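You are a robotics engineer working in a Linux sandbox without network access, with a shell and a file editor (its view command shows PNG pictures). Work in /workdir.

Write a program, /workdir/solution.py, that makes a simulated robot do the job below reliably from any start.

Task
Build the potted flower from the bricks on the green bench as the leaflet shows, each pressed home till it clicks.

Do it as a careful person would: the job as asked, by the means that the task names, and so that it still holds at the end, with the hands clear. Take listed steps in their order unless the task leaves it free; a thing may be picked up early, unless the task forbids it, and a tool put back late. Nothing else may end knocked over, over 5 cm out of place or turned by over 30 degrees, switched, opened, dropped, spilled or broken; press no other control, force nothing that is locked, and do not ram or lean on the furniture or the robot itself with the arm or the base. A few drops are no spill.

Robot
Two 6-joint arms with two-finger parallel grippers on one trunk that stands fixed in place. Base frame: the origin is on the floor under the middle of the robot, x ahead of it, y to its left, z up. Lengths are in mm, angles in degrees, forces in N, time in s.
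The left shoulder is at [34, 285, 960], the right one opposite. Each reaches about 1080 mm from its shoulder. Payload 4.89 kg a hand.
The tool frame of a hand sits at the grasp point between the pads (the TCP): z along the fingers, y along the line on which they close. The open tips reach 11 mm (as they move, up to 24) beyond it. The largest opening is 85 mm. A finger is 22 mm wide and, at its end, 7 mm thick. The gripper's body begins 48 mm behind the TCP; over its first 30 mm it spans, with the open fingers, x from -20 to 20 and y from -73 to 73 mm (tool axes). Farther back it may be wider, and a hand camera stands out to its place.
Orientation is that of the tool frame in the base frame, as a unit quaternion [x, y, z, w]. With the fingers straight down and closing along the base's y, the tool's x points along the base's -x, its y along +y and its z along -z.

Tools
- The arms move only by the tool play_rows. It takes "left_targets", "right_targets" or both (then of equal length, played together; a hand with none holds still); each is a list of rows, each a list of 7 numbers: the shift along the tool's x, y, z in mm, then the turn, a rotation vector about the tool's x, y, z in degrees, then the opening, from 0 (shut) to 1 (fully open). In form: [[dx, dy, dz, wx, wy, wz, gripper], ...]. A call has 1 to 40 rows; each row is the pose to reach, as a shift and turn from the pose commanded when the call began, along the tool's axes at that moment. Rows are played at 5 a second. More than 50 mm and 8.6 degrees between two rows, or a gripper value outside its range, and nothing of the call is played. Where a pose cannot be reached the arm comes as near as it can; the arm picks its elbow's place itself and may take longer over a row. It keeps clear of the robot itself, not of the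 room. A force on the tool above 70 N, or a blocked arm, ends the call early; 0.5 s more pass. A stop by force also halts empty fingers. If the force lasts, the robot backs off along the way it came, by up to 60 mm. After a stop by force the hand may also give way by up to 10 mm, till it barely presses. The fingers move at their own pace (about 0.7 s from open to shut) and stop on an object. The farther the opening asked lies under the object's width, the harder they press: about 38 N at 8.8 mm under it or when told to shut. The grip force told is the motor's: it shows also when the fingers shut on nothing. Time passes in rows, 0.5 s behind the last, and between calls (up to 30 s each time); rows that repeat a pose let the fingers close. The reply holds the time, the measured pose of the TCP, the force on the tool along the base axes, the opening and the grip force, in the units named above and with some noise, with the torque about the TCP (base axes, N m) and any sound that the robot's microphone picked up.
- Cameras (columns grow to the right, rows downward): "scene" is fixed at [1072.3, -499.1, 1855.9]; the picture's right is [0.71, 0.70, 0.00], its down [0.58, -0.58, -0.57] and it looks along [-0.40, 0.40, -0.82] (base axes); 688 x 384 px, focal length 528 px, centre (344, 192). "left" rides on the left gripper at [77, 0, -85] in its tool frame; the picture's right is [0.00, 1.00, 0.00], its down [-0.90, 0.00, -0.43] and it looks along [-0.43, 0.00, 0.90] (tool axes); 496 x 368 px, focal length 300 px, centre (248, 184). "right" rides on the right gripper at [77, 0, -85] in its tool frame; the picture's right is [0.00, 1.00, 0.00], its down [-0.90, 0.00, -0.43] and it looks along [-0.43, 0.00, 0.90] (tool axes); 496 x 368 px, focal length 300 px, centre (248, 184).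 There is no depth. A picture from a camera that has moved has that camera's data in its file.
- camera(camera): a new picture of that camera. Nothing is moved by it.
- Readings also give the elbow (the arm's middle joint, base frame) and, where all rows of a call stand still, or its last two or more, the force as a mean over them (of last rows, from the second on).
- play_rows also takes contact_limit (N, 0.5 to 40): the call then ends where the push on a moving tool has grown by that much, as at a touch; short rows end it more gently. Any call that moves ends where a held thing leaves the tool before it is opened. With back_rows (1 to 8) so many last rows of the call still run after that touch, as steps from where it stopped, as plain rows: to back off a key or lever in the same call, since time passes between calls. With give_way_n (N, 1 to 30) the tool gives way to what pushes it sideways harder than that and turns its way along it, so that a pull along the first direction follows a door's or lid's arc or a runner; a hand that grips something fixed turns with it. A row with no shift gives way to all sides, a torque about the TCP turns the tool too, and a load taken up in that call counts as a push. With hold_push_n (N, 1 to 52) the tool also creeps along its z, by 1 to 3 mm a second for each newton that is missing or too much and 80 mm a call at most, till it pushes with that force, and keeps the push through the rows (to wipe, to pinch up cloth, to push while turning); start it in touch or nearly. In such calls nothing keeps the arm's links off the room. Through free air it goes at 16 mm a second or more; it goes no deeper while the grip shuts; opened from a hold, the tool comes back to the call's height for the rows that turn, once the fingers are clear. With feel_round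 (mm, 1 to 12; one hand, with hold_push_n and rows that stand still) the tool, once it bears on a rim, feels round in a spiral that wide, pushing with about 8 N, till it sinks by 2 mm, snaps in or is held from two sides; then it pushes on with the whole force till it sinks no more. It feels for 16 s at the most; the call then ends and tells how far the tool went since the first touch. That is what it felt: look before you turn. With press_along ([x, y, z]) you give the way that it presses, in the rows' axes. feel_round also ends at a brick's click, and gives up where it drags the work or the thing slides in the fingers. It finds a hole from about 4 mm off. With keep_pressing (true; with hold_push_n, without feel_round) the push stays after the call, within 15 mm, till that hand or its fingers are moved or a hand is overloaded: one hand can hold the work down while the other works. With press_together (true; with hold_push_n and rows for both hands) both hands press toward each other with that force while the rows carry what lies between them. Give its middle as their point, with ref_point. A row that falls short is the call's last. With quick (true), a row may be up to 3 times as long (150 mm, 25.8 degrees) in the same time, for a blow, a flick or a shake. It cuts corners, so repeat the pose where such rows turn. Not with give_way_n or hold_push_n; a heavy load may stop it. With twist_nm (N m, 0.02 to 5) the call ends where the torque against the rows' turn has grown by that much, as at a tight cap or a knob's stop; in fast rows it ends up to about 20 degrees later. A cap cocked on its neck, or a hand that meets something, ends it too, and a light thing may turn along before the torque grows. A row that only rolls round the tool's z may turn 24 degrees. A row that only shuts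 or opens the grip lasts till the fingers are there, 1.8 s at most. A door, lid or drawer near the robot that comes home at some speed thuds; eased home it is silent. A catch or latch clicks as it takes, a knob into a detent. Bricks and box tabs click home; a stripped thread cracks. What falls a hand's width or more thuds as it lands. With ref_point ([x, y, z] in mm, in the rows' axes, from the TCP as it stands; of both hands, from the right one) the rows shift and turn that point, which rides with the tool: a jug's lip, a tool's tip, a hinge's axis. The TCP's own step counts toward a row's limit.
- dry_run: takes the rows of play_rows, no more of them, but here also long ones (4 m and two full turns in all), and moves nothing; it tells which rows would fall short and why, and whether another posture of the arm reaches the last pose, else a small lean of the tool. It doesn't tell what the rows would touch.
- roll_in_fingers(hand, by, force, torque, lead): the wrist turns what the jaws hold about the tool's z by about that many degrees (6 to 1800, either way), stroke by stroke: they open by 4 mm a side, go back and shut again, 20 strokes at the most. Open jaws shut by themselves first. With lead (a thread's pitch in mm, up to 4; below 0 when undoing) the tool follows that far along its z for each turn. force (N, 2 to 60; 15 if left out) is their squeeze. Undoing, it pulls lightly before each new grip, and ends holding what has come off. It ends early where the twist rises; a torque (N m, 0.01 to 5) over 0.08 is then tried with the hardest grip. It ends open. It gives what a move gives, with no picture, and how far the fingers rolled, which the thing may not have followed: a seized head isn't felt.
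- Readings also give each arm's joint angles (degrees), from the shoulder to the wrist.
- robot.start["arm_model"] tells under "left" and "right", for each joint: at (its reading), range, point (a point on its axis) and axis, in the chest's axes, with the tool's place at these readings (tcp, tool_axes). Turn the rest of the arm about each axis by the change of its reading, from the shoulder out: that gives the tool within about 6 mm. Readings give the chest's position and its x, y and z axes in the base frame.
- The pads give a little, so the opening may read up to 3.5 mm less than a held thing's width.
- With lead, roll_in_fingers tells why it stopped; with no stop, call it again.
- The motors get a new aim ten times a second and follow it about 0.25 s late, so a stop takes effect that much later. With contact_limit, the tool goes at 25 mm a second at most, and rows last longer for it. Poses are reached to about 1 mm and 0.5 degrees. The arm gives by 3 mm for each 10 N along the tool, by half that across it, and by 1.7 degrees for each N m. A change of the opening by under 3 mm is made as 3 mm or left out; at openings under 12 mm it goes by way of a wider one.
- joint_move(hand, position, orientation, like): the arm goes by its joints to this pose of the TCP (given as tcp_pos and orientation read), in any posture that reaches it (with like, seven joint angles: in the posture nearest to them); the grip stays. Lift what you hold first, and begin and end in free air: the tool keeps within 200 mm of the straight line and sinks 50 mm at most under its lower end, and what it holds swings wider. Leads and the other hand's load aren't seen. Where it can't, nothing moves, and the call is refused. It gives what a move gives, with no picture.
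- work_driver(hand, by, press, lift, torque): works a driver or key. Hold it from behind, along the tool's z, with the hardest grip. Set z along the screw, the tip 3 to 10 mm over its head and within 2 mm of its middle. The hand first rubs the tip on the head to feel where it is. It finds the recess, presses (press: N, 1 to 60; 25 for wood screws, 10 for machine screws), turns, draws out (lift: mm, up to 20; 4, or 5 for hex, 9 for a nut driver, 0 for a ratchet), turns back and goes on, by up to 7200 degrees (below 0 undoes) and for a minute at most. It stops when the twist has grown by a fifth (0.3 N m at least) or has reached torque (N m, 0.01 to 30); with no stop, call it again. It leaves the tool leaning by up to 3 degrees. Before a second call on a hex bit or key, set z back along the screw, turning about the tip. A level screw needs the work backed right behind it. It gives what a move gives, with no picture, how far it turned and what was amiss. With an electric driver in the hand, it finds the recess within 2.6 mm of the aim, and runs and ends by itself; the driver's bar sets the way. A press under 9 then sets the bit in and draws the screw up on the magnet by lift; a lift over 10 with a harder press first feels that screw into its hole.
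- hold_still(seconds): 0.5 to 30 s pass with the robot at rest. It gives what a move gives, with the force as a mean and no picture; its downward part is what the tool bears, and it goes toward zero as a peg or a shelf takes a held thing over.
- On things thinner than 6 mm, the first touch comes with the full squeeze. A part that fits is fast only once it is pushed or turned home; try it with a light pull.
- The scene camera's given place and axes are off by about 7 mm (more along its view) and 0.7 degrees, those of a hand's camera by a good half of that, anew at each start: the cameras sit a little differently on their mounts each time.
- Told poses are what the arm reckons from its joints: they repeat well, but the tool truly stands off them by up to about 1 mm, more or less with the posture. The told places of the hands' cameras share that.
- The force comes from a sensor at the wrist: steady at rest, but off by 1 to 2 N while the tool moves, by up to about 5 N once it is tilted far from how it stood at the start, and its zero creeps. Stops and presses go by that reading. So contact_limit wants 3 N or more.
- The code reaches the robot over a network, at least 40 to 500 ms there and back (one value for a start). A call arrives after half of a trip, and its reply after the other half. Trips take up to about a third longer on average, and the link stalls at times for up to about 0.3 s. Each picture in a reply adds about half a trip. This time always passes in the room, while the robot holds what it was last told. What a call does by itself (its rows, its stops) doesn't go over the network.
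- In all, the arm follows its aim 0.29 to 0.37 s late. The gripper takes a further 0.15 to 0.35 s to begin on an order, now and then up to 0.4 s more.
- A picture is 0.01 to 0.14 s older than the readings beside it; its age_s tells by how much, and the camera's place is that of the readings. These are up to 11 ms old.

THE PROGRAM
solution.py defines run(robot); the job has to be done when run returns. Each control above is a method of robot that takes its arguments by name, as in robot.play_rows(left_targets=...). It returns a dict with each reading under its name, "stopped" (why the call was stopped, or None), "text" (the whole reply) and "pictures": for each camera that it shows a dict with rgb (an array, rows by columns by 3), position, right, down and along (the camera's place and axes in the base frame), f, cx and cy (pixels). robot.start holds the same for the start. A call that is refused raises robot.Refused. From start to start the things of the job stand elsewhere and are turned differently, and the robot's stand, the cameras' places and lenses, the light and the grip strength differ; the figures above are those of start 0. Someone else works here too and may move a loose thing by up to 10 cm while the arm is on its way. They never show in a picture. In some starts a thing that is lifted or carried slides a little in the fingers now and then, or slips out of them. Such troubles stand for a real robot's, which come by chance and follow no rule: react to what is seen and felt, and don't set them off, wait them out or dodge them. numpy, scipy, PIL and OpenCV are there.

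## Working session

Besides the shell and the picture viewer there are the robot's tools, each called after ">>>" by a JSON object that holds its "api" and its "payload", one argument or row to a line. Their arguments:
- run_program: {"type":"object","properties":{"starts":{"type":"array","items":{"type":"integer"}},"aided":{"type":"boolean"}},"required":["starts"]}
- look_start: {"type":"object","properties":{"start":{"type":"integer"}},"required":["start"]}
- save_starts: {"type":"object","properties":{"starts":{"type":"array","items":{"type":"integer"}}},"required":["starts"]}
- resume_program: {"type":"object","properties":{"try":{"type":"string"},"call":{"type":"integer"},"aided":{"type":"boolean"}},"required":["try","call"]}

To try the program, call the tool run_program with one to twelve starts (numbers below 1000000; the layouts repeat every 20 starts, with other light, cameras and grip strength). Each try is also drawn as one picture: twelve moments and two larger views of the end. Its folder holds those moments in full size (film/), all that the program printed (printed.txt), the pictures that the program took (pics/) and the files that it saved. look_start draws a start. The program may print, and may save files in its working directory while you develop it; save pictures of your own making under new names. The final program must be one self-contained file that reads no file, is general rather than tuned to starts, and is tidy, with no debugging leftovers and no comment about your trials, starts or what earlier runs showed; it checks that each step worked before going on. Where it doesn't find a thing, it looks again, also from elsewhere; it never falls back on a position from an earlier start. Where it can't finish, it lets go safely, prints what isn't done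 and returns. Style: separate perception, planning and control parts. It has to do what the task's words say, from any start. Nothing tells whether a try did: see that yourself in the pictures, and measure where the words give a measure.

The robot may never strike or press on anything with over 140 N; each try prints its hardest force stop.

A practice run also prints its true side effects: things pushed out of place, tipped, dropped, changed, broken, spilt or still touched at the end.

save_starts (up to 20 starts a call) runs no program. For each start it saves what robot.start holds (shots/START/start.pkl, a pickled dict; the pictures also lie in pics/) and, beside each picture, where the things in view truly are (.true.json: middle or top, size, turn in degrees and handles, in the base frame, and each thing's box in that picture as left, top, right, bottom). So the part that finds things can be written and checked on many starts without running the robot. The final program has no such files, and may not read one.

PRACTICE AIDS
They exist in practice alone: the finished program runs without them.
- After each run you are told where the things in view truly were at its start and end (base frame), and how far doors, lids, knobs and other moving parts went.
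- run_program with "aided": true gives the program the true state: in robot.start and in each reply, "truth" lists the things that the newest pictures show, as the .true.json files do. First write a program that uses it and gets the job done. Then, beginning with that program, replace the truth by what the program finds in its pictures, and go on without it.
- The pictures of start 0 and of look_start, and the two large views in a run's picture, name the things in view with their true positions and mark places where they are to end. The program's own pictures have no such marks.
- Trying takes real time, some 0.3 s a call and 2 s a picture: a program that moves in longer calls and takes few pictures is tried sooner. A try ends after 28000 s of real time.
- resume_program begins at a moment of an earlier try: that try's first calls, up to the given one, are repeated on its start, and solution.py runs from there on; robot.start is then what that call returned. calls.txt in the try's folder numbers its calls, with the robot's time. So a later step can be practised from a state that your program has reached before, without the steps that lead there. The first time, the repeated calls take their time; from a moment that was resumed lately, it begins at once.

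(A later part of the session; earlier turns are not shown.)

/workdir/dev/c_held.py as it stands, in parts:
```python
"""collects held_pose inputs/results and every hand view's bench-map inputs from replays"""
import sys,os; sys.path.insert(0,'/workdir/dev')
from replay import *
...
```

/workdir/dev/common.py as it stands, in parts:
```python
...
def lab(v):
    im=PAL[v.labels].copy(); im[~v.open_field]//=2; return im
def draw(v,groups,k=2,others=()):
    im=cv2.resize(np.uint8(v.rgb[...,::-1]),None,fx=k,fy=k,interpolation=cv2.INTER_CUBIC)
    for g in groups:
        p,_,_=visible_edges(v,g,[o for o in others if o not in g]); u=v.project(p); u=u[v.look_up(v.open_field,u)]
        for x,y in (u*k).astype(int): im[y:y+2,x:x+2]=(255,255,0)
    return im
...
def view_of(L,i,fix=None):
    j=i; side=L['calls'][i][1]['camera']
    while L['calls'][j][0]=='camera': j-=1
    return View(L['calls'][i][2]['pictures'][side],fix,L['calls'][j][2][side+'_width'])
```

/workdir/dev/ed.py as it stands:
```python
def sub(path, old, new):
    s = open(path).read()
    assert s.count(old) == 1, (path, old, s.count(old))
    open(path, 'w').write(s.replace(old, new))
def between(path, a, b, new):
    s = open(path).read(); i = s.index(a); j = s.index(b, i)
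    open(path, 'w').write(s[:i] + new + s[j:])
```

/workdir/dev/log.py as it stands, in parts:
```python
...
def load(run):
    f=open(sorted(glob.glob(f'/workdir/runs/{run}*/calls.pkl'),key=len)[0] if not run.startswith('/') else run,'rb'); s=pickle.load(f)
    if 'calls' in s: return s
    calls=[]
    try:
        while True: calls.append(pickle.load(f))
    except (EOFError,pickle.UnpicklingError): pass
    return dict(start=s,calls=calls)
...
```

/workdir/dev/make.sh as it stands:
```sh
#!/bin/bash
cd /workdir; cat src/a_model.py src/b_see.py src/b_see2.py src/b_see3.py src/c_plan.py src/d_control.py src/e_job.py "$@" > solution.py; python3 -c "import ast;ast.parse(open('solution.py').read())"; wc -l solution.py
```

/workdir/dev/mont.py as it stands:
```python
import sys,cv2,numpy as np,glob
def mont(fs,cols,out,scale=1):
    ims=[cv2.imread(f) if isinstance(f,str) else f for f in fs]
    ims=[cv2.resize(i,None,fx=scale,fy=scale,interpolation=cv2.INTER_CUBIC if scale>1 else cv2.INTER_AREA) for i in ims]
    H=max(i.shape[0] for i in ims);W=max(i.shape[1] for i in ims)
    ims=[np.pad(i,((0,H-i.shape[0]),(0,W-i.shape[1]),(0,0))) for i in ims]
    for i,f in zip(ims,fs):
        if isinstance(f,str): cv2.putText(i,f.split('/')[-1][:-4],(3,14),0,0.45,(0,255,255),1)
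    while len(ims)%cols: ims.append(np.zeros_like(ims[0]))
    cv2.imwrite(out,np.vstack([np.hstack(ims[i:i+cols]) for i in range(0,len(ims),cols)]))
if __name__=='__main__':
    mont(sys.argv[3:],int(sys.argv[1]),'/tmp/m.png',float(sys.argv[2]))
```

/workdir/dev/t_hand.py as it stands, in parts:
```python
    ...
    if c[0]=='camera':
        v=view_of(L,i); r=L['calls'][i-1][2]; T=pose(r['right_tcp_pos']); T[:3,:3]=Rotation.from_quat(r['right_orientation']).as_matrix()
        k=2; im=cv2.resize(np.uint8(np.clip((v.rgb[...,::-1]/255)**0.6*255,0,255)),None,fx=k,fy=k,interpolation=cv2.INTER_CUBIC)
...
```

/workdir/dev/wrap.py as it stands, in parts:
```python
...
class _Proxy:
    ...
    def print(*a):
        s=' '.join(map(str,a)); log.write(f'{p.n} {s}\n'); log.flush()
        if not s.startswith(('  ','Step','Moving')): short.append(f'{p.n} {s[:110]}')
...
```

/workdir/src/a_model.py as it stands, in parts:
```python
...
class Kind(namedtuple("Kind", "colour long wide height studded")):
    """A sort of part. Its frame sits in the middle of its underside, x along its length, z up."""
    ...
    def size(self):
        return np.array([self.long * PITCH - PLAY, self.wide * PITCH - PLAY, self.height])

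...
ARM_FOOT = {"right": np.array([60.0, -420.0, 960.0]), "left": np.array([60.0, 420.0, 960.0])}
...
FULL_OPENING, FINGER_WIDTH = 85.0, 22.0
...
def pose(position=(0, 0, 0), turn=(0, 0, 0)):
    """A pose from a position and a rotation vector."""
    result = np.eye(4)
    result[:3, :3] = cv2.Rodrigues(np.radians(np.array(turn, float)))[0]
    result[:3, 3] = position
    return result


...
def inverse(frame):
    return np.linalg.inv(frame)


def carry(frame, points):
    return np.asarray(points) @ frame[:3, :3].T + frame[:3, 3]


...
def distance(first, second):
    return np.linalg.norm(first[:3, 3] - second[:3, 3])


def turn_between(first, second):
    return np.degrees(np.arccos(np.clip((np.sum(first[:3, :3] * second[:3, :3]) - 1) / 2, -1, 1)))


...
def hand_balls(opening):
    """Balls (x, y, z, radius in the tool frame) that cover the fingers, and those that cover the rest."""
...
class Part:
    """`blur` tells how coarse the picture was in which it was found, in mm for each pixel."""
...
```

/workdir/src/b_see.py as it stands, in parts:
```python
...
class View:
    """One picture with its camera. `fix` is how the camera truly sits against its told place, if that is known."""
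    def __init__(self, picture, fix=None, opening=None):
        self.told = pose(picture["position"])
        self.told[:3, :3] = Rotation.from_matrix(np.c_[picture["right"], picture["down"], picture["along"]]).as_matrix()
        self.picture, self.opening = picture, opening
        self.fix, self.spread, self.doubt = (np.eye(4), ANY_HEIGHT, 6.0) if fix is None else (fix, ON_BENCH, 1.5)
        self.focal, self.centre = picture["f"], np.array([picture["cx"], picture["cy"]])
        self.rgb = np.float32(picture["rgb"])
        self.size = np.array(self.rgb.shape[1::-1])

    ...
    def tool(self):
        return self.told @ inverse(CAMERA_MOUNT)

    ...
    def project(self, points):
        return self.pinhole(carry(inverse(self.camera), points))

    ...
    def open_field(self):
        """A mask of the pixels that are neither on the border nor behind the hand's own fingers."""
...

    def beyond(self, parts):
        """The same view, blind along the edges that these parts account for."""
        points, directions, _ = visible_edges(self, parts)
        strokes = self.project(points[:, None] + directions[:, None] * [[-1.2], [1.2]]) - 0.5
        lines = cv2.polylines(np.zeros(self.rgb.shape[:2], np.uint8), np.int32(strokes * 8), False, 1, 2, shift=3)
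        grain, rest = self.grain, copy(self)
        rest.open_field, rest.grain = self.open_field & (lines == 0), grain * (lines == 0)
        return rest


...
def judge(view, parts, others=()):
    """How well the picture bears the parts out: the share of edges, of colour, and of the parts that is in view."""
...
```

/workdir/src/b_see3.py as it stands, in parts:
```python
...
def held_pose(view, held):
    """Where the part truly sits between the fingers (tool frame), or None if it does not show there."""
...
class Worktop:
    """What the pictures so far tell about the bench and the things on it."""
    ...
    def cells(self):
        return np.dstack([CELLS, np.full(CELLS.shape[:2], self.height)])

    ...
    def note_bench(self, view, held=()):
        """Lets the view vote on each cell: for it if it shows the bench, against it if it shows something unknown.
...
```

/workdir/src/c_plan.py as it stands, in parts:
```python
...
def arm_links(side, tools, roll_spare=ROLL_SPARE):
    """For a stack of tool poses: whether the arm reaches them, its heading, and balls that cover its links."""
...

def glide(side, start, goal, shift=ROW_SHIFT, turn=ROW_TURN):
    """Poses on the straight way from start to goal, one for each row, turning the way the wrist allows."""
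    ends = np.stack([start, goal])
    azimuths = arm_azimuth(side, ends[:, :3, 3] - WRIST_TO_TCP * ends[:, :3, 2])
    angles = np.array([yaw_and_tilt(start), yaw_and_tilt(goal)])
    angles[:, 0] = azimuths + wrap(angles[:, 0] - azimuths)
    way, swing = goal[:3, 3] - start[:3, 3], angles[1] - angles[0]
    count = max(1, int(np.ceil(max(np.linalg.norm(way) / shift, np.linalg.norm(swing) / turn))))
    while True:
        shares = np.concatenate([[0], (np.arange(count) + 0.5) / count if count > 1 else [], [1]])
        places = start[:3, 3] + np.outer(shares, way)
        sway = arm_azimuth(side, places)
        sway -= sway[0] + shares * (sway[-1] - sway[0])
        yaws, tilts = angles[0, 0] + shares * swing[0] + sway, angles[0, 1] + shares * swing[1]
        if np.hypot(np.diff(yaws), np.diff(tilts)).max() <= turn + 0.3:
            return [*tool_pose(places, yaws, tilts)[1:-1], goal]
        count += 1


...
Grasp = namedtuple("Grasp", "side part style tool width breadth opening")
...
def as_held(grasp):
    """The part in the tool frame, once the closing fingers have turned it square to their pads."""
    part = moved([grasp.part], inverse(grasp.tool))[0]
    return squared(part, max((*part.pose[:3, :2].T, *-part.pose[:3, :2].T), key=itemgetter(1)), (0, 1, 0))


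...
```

```bash
cd /workdir; cat > dev/t_held2.py <<'E'
import sys,glob; sys.path.insert(0,'/workdir/dev')
from common import *
ims=[]; n=0
for f in sorted(glob.glob('/tmp/held_*.pkl')):
    for i,pic,fix,op,kind,hp,r in pickle.load(open(f,'rb')):
        v=View(pic,fix,op); held=Part(Kind(*kind),hp)
        if max(abs(hp[1,0]),abs(hp[1,1]))<0.999: held=as_held(Grasp('right',held,None,np.eye(4),0,0,0))
        new=held_pose(v,held); n+=1
        same=(new is None and r is None) or (new is not None and r is not None and distance(new,r)<0.3 and turn_between(new,r)<0.4)
        if not same:
            g=lambda p:None if p is None else (Part(held.kind,p).middle, round(turn_between(p,held.pose),1), round(float(judge(v,[Part(held.kind,v.tool@p)]).edges),2))
            print(len(ims),f[10:-4],i,held.kind,held.middle,'old',g(r),'new',g(new))
            ims.append(draw(v,[[Part(held.kind,v.tool@new)]] if new is not None else [],2)[230:620,250:750])
print(n); mont(ims,4,'/tmp/m.png',1)
E
cat > dev/t_map2.py <<'E'
import sys,glob; sys.path.insert(0,'/workdir/dev')
from common import *
ims=[]
for f in sorted(glob.glob('/tmp/views_*.pkl')):
    top=Worktop()
    for i,pic,fix,op,h,leaf,parts,votes in pickle.load(open(f,'rb')):
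        top.height,top.leaflet=h,leaf; top.note_bench(View(pic,fix,op),[Part(Kind(*k),p) for k,p in parts])
    for b in (votes,top.bench_votes):
        im=cv2.cvtColor(cv2.resize(np.uint8((b+3)*42),None,fx=3,fy=3,interpolation=0),cv2.COLOR_GRAY2BGR); cv2.putText(im,f[11:-4],(3,18),0,0.6,(0,255,255),2); ims.append(im)
mont(ims,4,'/tmp/m2.png',1)
E
export OMP_NUM_THREADS=1; python3 dev/t_map2.py & python3 dev/t_held2.py; wait
```

```text
0 016_start10 87 orange 2x4 brick [-0.25  0.   20.02] old (array([-12.87,   0.45,  34.1 ]), np.float64(36.0), 0.63) new (array([ 2.26,  0.14, 19.25]), np.float64(0.5), 0.92)
1 017_start21 242 black 2x4 plate [-0.13 -0.19 17.01] old (array([-0.99, -0.28, 15.07]), np.float64(1.2), 0.74) new (array([-0.08, -0.28, 13.86]), np.float64(0.4), 0.78)
2 021_start22 108 red 2x4 brick [ 0.78  0.   21.23] old (array([ 3.8 , -0.35, 27.18]), np.float64(11.3), 0.87) new (array([ 0.45, -0.08, 21.27]), np.float64(0.0), 0.7)
3 021_start22 124 green 2x2 brick [ 0.05  0.   20.26] old (array([ 1.91, -0.75, 18.76]), np.float64(0.4), 0.84) new (array([ 2.11, -0.83, 18.5 ]), np.float64(0.5), 0.84)
4 021_start22 224 orange 2x4 brick [ 2.18  0.   12.8 ] old (array([ 1.62,  0.73, 21.27]), np.float64(23.5), 0.78) new None
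5 021_start22 379 black 2x4 plate [-0.    0.   15.58] old (array([-1.07, -1.73, 22.59]), np.float64(2.8), 0.73) new (array([-0.45, -1.57, 21.86]), np.float64(1.6), 0.78)
6 021_start22 556 red 2x4 brick [-4.26 -0.   24.71] old (array([-1.82, -0.69, 34.4 ]), np.float64(12.3), 0.82) new (array([-3.8 , -0.27, 24.7 ]), np.float64(0.0), 0.68)
7 021_start22 631 yellow 2x2 brick [ 2.18 -0.   18.27] old (array([ 1.63, -0.23, 20.08]), np.float64(0.5), 0.71) new (array([ 0.81, -0.65, 23.81]), np.float64(4.4), 0.85)
8 021_start24 68 red 2x2 brick [-0.25  0.   20.02] old (array([-2.5 , -0.57, 31.63]), np.float64(30.7), 0.68) new (array([-3.64,  0.08, 21.65]), np.float64(0.3), 0.88)
9 021_start27 348 black 2x4 plate [-8.3   5.47 33.42] old None new (array([-6.97,  4.87, 32.87]), np.float64(4.8), 0.67)
184
```

View /tmp/m.png

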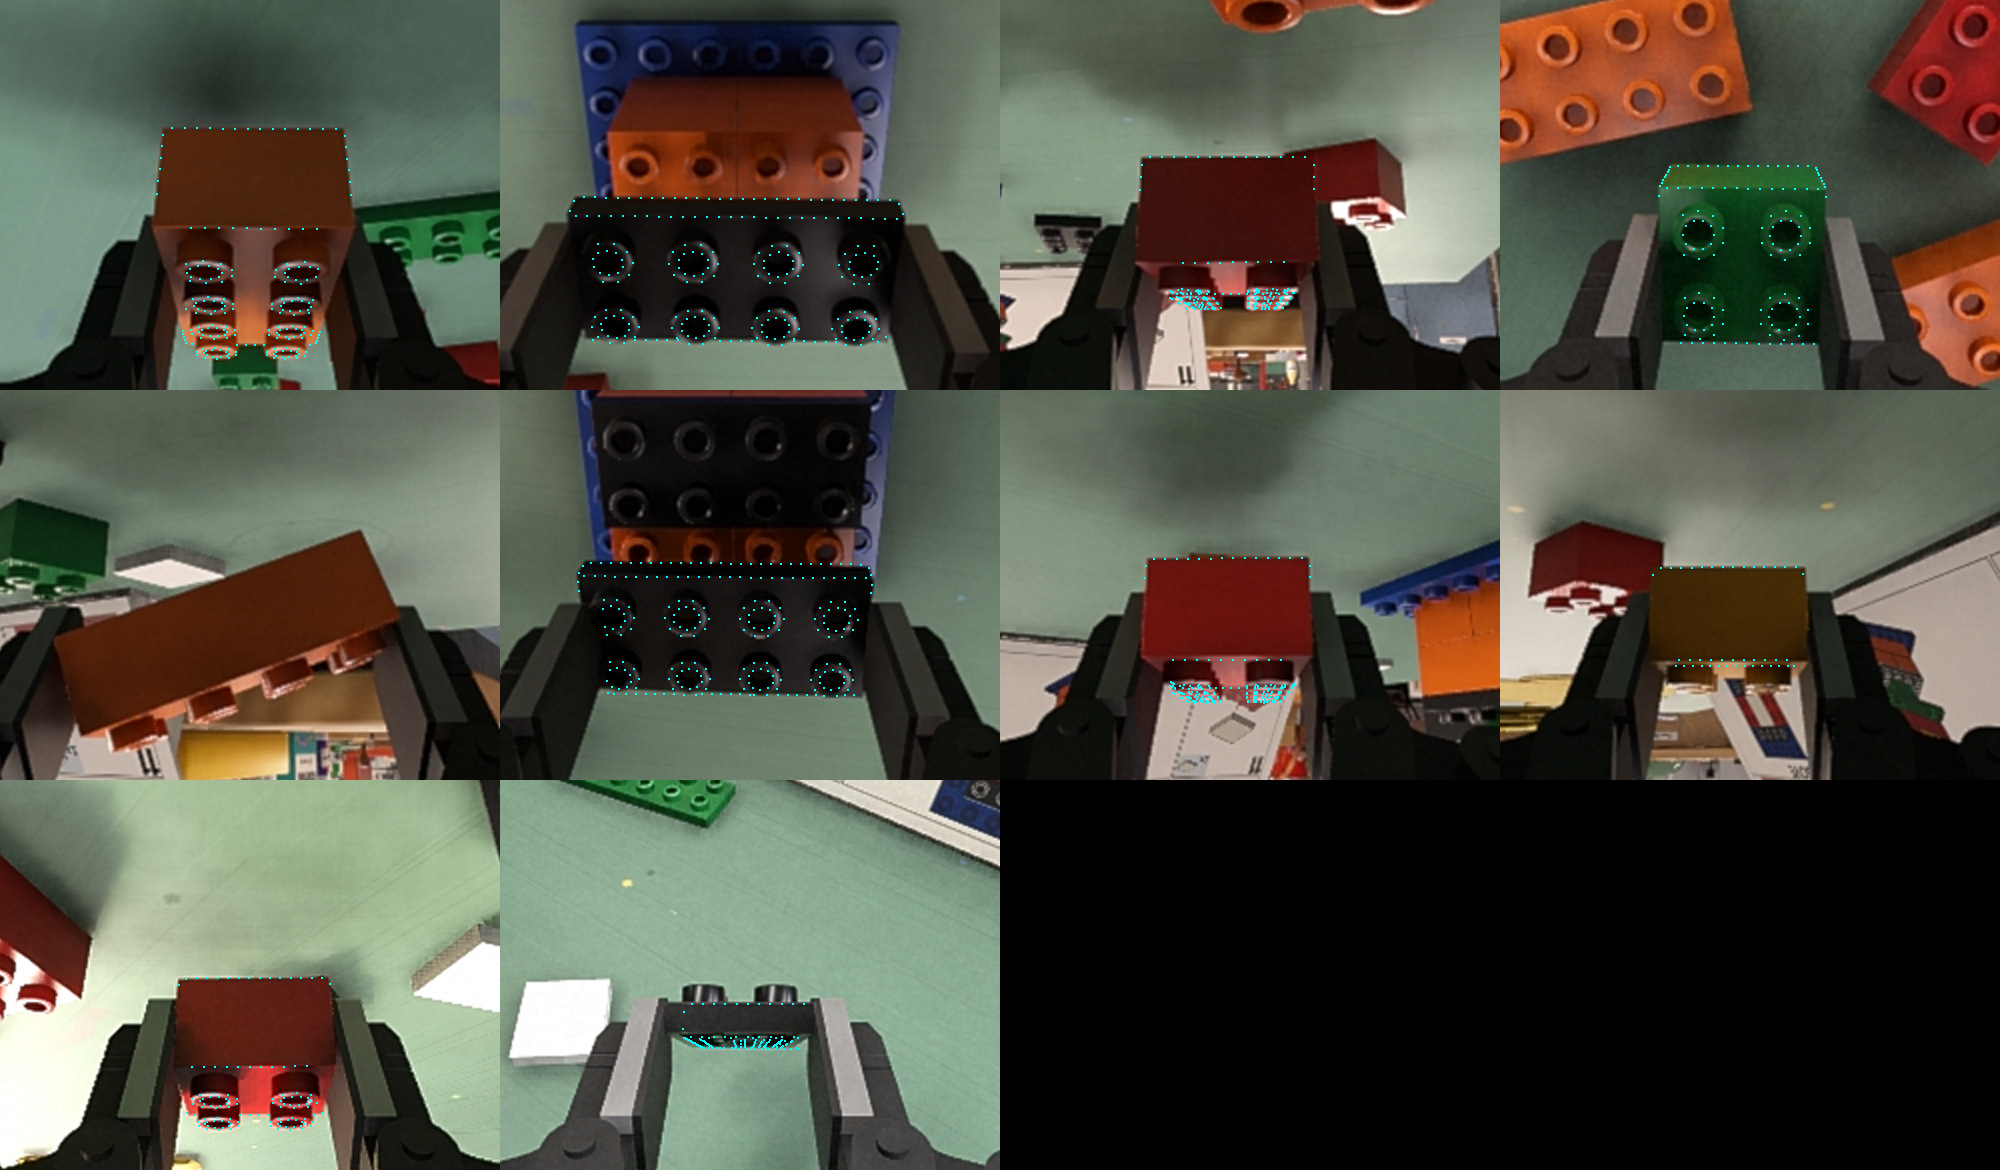

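View /tmp/m2.png

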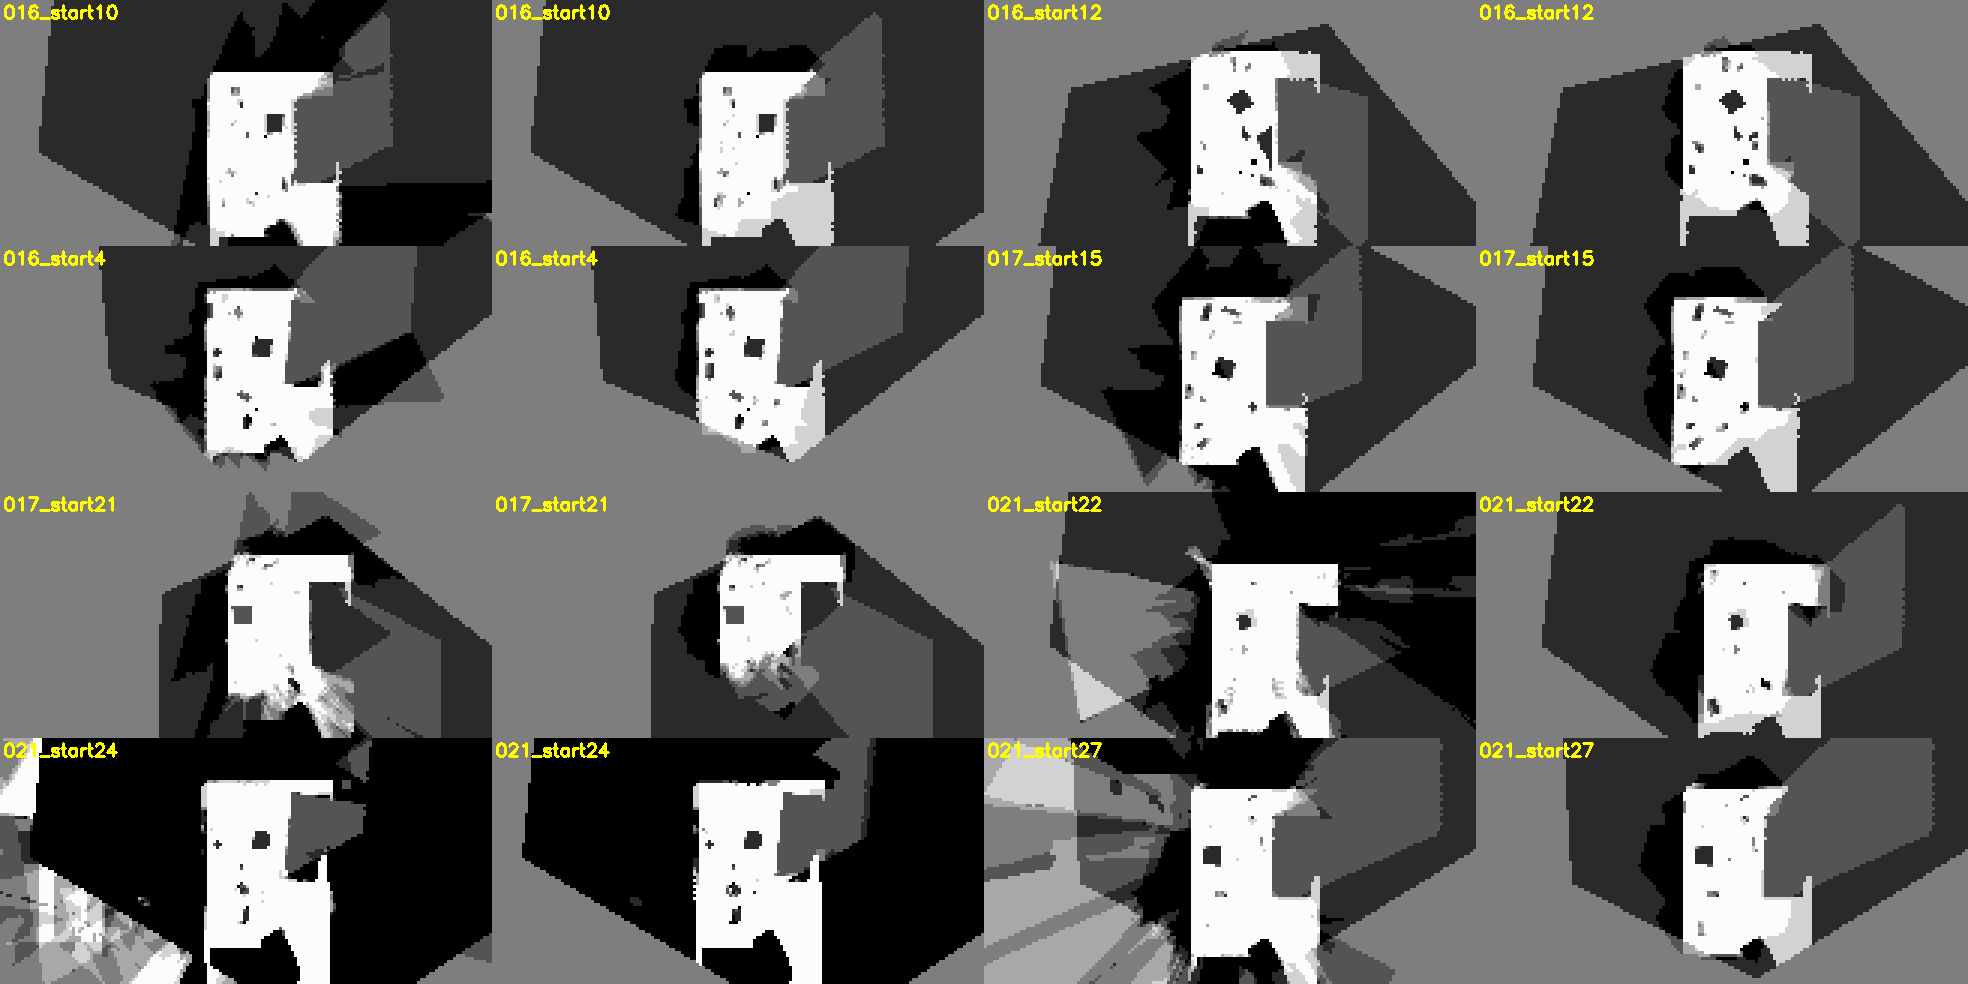

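```bash
cd /workdir; cat > dev/t_ov.py <<'E'
import sys,glob,os; sys.path.insert(0,'/workdir/dev')
from common import *
ims=[]; seen=set()
for d in sorted(glob.glob('/workdir/runs/0*_start*'))[::-1]:
    s=d.split('start')[-1]
    if s in seen or not os.path.exists(d+'/calls.pkl'): continue
    f=open(d+'/calls.pkl','rb'); st=pickle.load(f); pic=None
    if 'calls' in st: continue
    for _ in range(30):
        try: c=pickle.load(f)
        except Exception: break
        if c[0]=='camera' and 'scene' in c[2]['pictures']: pic=c[2]['pictures']['scene']; break
    if pic is None: continue
    seen.add(s); v=View(pic); top=Worktop(); top.note_bench(v)
    im=np.ascontiguousarray(np.uint8(v.rgb[...,::-1]))
    for x,y in v.project(top.cells[top.bare]).astype(int): im[y,x]=(0,0,255)
    cv2.putText(im,s,(3,30),0,1,(0,255,255),2); ims.append(im)
    if s=='21': keep=lab(v)
print(len(ims)); mont(ims+[keep],5,'/tmp/m.png',0.58)
E
OMP_NUM_THREADS=1 python3 dev/t_ov.py
```

```text
31
```

View /tmp/m.png

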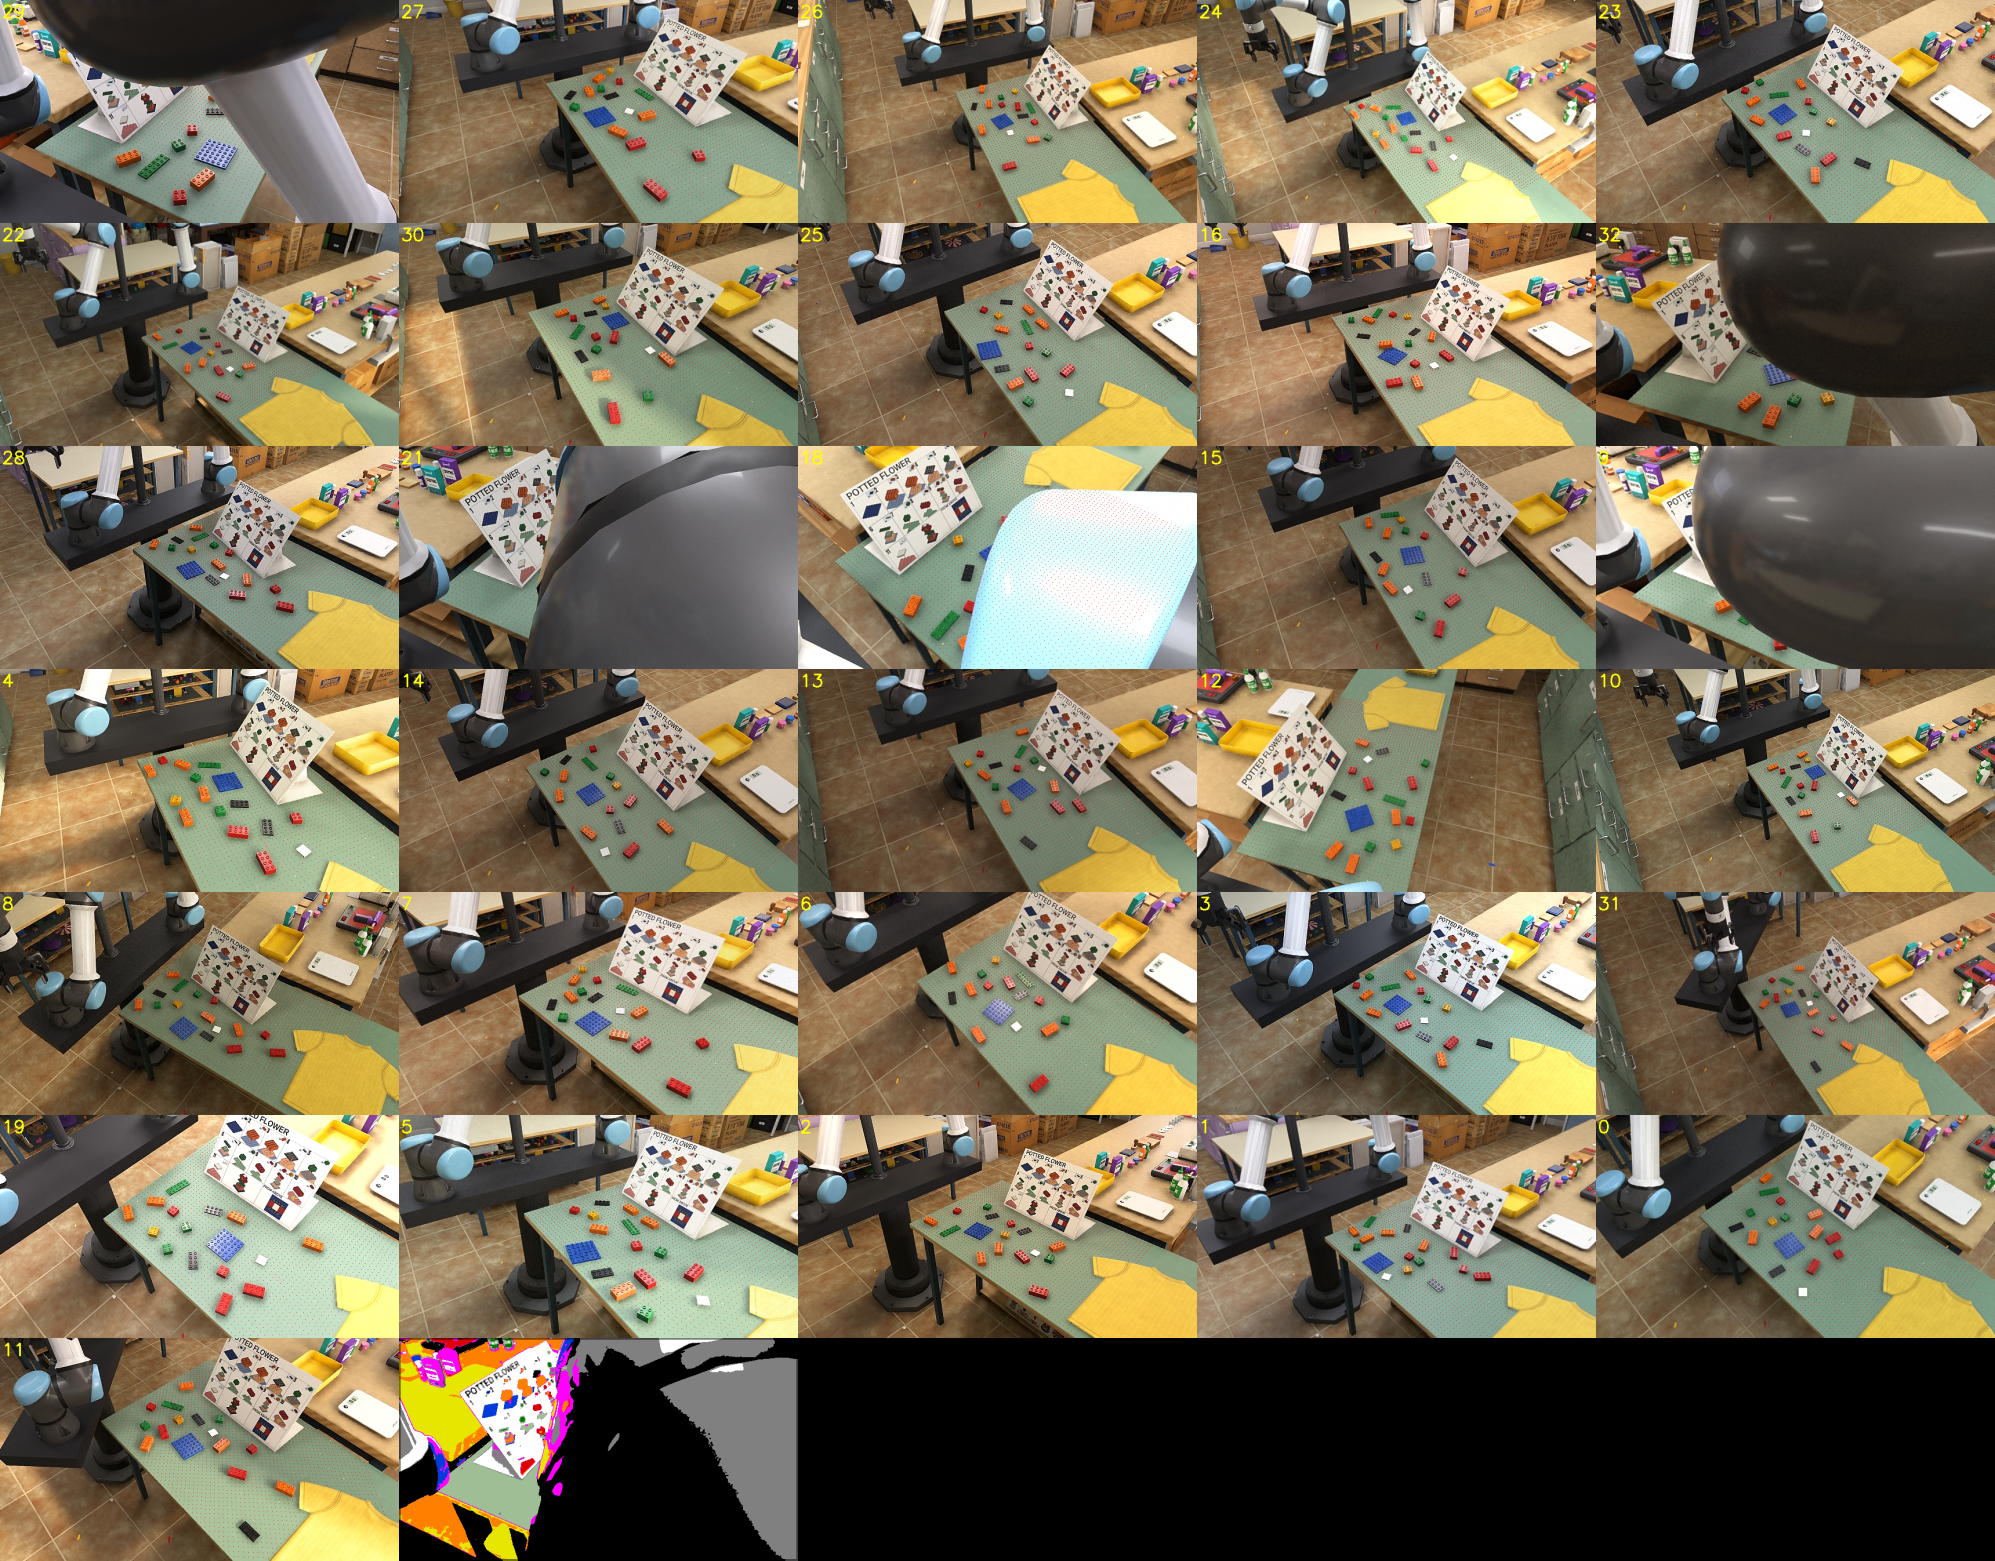

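```bash
cd /workdir; cat > /tmp/e3.py <<'E'
import sys; sys.path.insert(0,'/workdir/dev')
from ed import *
sub('src/b_see.py','''    def beyond(self, parts):''','''    def blind_to(self, balls):
        """The same view without what these balls (x, y, z, radius) may hide."""
        rays = np.float32(np.dstack([(np.indices(self.size).T - self.centre) / self.focal, np.ones(self.size[::-1])]))
        rays /= np.linalg.norm(rays, axis=2, keepdims=True)
        rest = copy(self)
        rest.open_field = self.open_field.copy()
        for middle, radius in zip(np.float32(carry(inverse(self.camera), balls[:, :3])), balls[:, 3]):
            rest.open_field &= rays @ middle < np.sqrt(max(middle @ middle - radius ** 2, 0))
        return rest

    def beyond(self, parts):''')
sub('src/c_plan.py','''def glide(side''','''def robot_balls(tools):
    """Balls that amply cover the arms and hands, given each side's tool pose."""
    balls, hand = [], np.vstack(hand_balls(FULL_OPENING))
    for side, tool in tools.items():
        arm = arm_links(side, tool[None])
        balls += [np.c_[arm.centres[0], arm.radii], np.c_[carry(tool, hand[:, :3]), hand[:, 3]]]
    return np.vstack(balls) + (0, 0, 0, 15)


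def glide(side''')
E
python3 /tmp/e3.py; cat > dev/t_ov.py <<'E'
import sys,glob,os; sys.path.insert(0,'/workdir/dev')
from common import *
ims=[]; seen=set()
def tools(r):
    o={}
    for s in ARM_FOOT:
        t=pose(r[s+'_tcp_pos']); t[:3,:3]=Rotation.from_quat(r[s+'_orientation']).as_matrix(); o[s]=t
    return o
for d in sorted(glob.glob('/workdir/runs/0*_start*'))[::-1]:
    s=d.split('start')[-1]
    if s in seen or not os.path.exists(d+'/calls.pkl') or s not in sys.argv[1:]: continue
    f=open(d+'/calls.pkl','rb'); st=pickle.load(f); pic=None; last=st
    if 'calls' in st: continue
    for _ in range(30):
        try: c=pickle.load(f)
        except Exception: break
        if c[0]=='camera' and 'scene' in c[2]['pictures']: pic=c[2]['pictures']['scene']; break
        if c[0]!='camera': last=c[2]
    if pic is None: continue
    seen.add(s); top=Worktop(); print(s,np.round(pic['position']))
    for p,r in ((st['pictures']['scene'],st),(pic,last)):
        t=time.time(); v=View(p).blind_to(robot_balls(tools(r))); top.note_bench(v)
        im=np.ascontiguousarray(np.uint8(v.rgb[...,::-1])); im[~v.open_field]=im[~v.open_field]//2+np.uint8([60,0,60])
        for x,y in np.clip(v.project(top.cells[top.bare]),0,v.size-1).astype(int): im[y,x]=(0,0,255)
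        cv2.putText(im,s,(3,30),0,1,(0,255,255),2); ims.append(im)
print(time.time()-t); mont(ims,4,'/tmp/m.png',0.72)
E
OMP_NUM_THREADS=1 python3 dev/t_ov.py 29 32 21 18 9 12 0 31 8 24
```

```text
29 [-128. -288. 1344.]
24 [1614. -675. 2022.]
32 [-132. -213. 1373.]
21 [ -42. -175. 1393.]
18 [ 182. -446. 1571.]
9 [-116. -242. 1387.]
12 [  96. -208. 1615.]
8 [1054. -784. 1898.]
31 [  859. -1546.  2124.]
0 [1072. -499. 1856.]
0.061432600021362305
```

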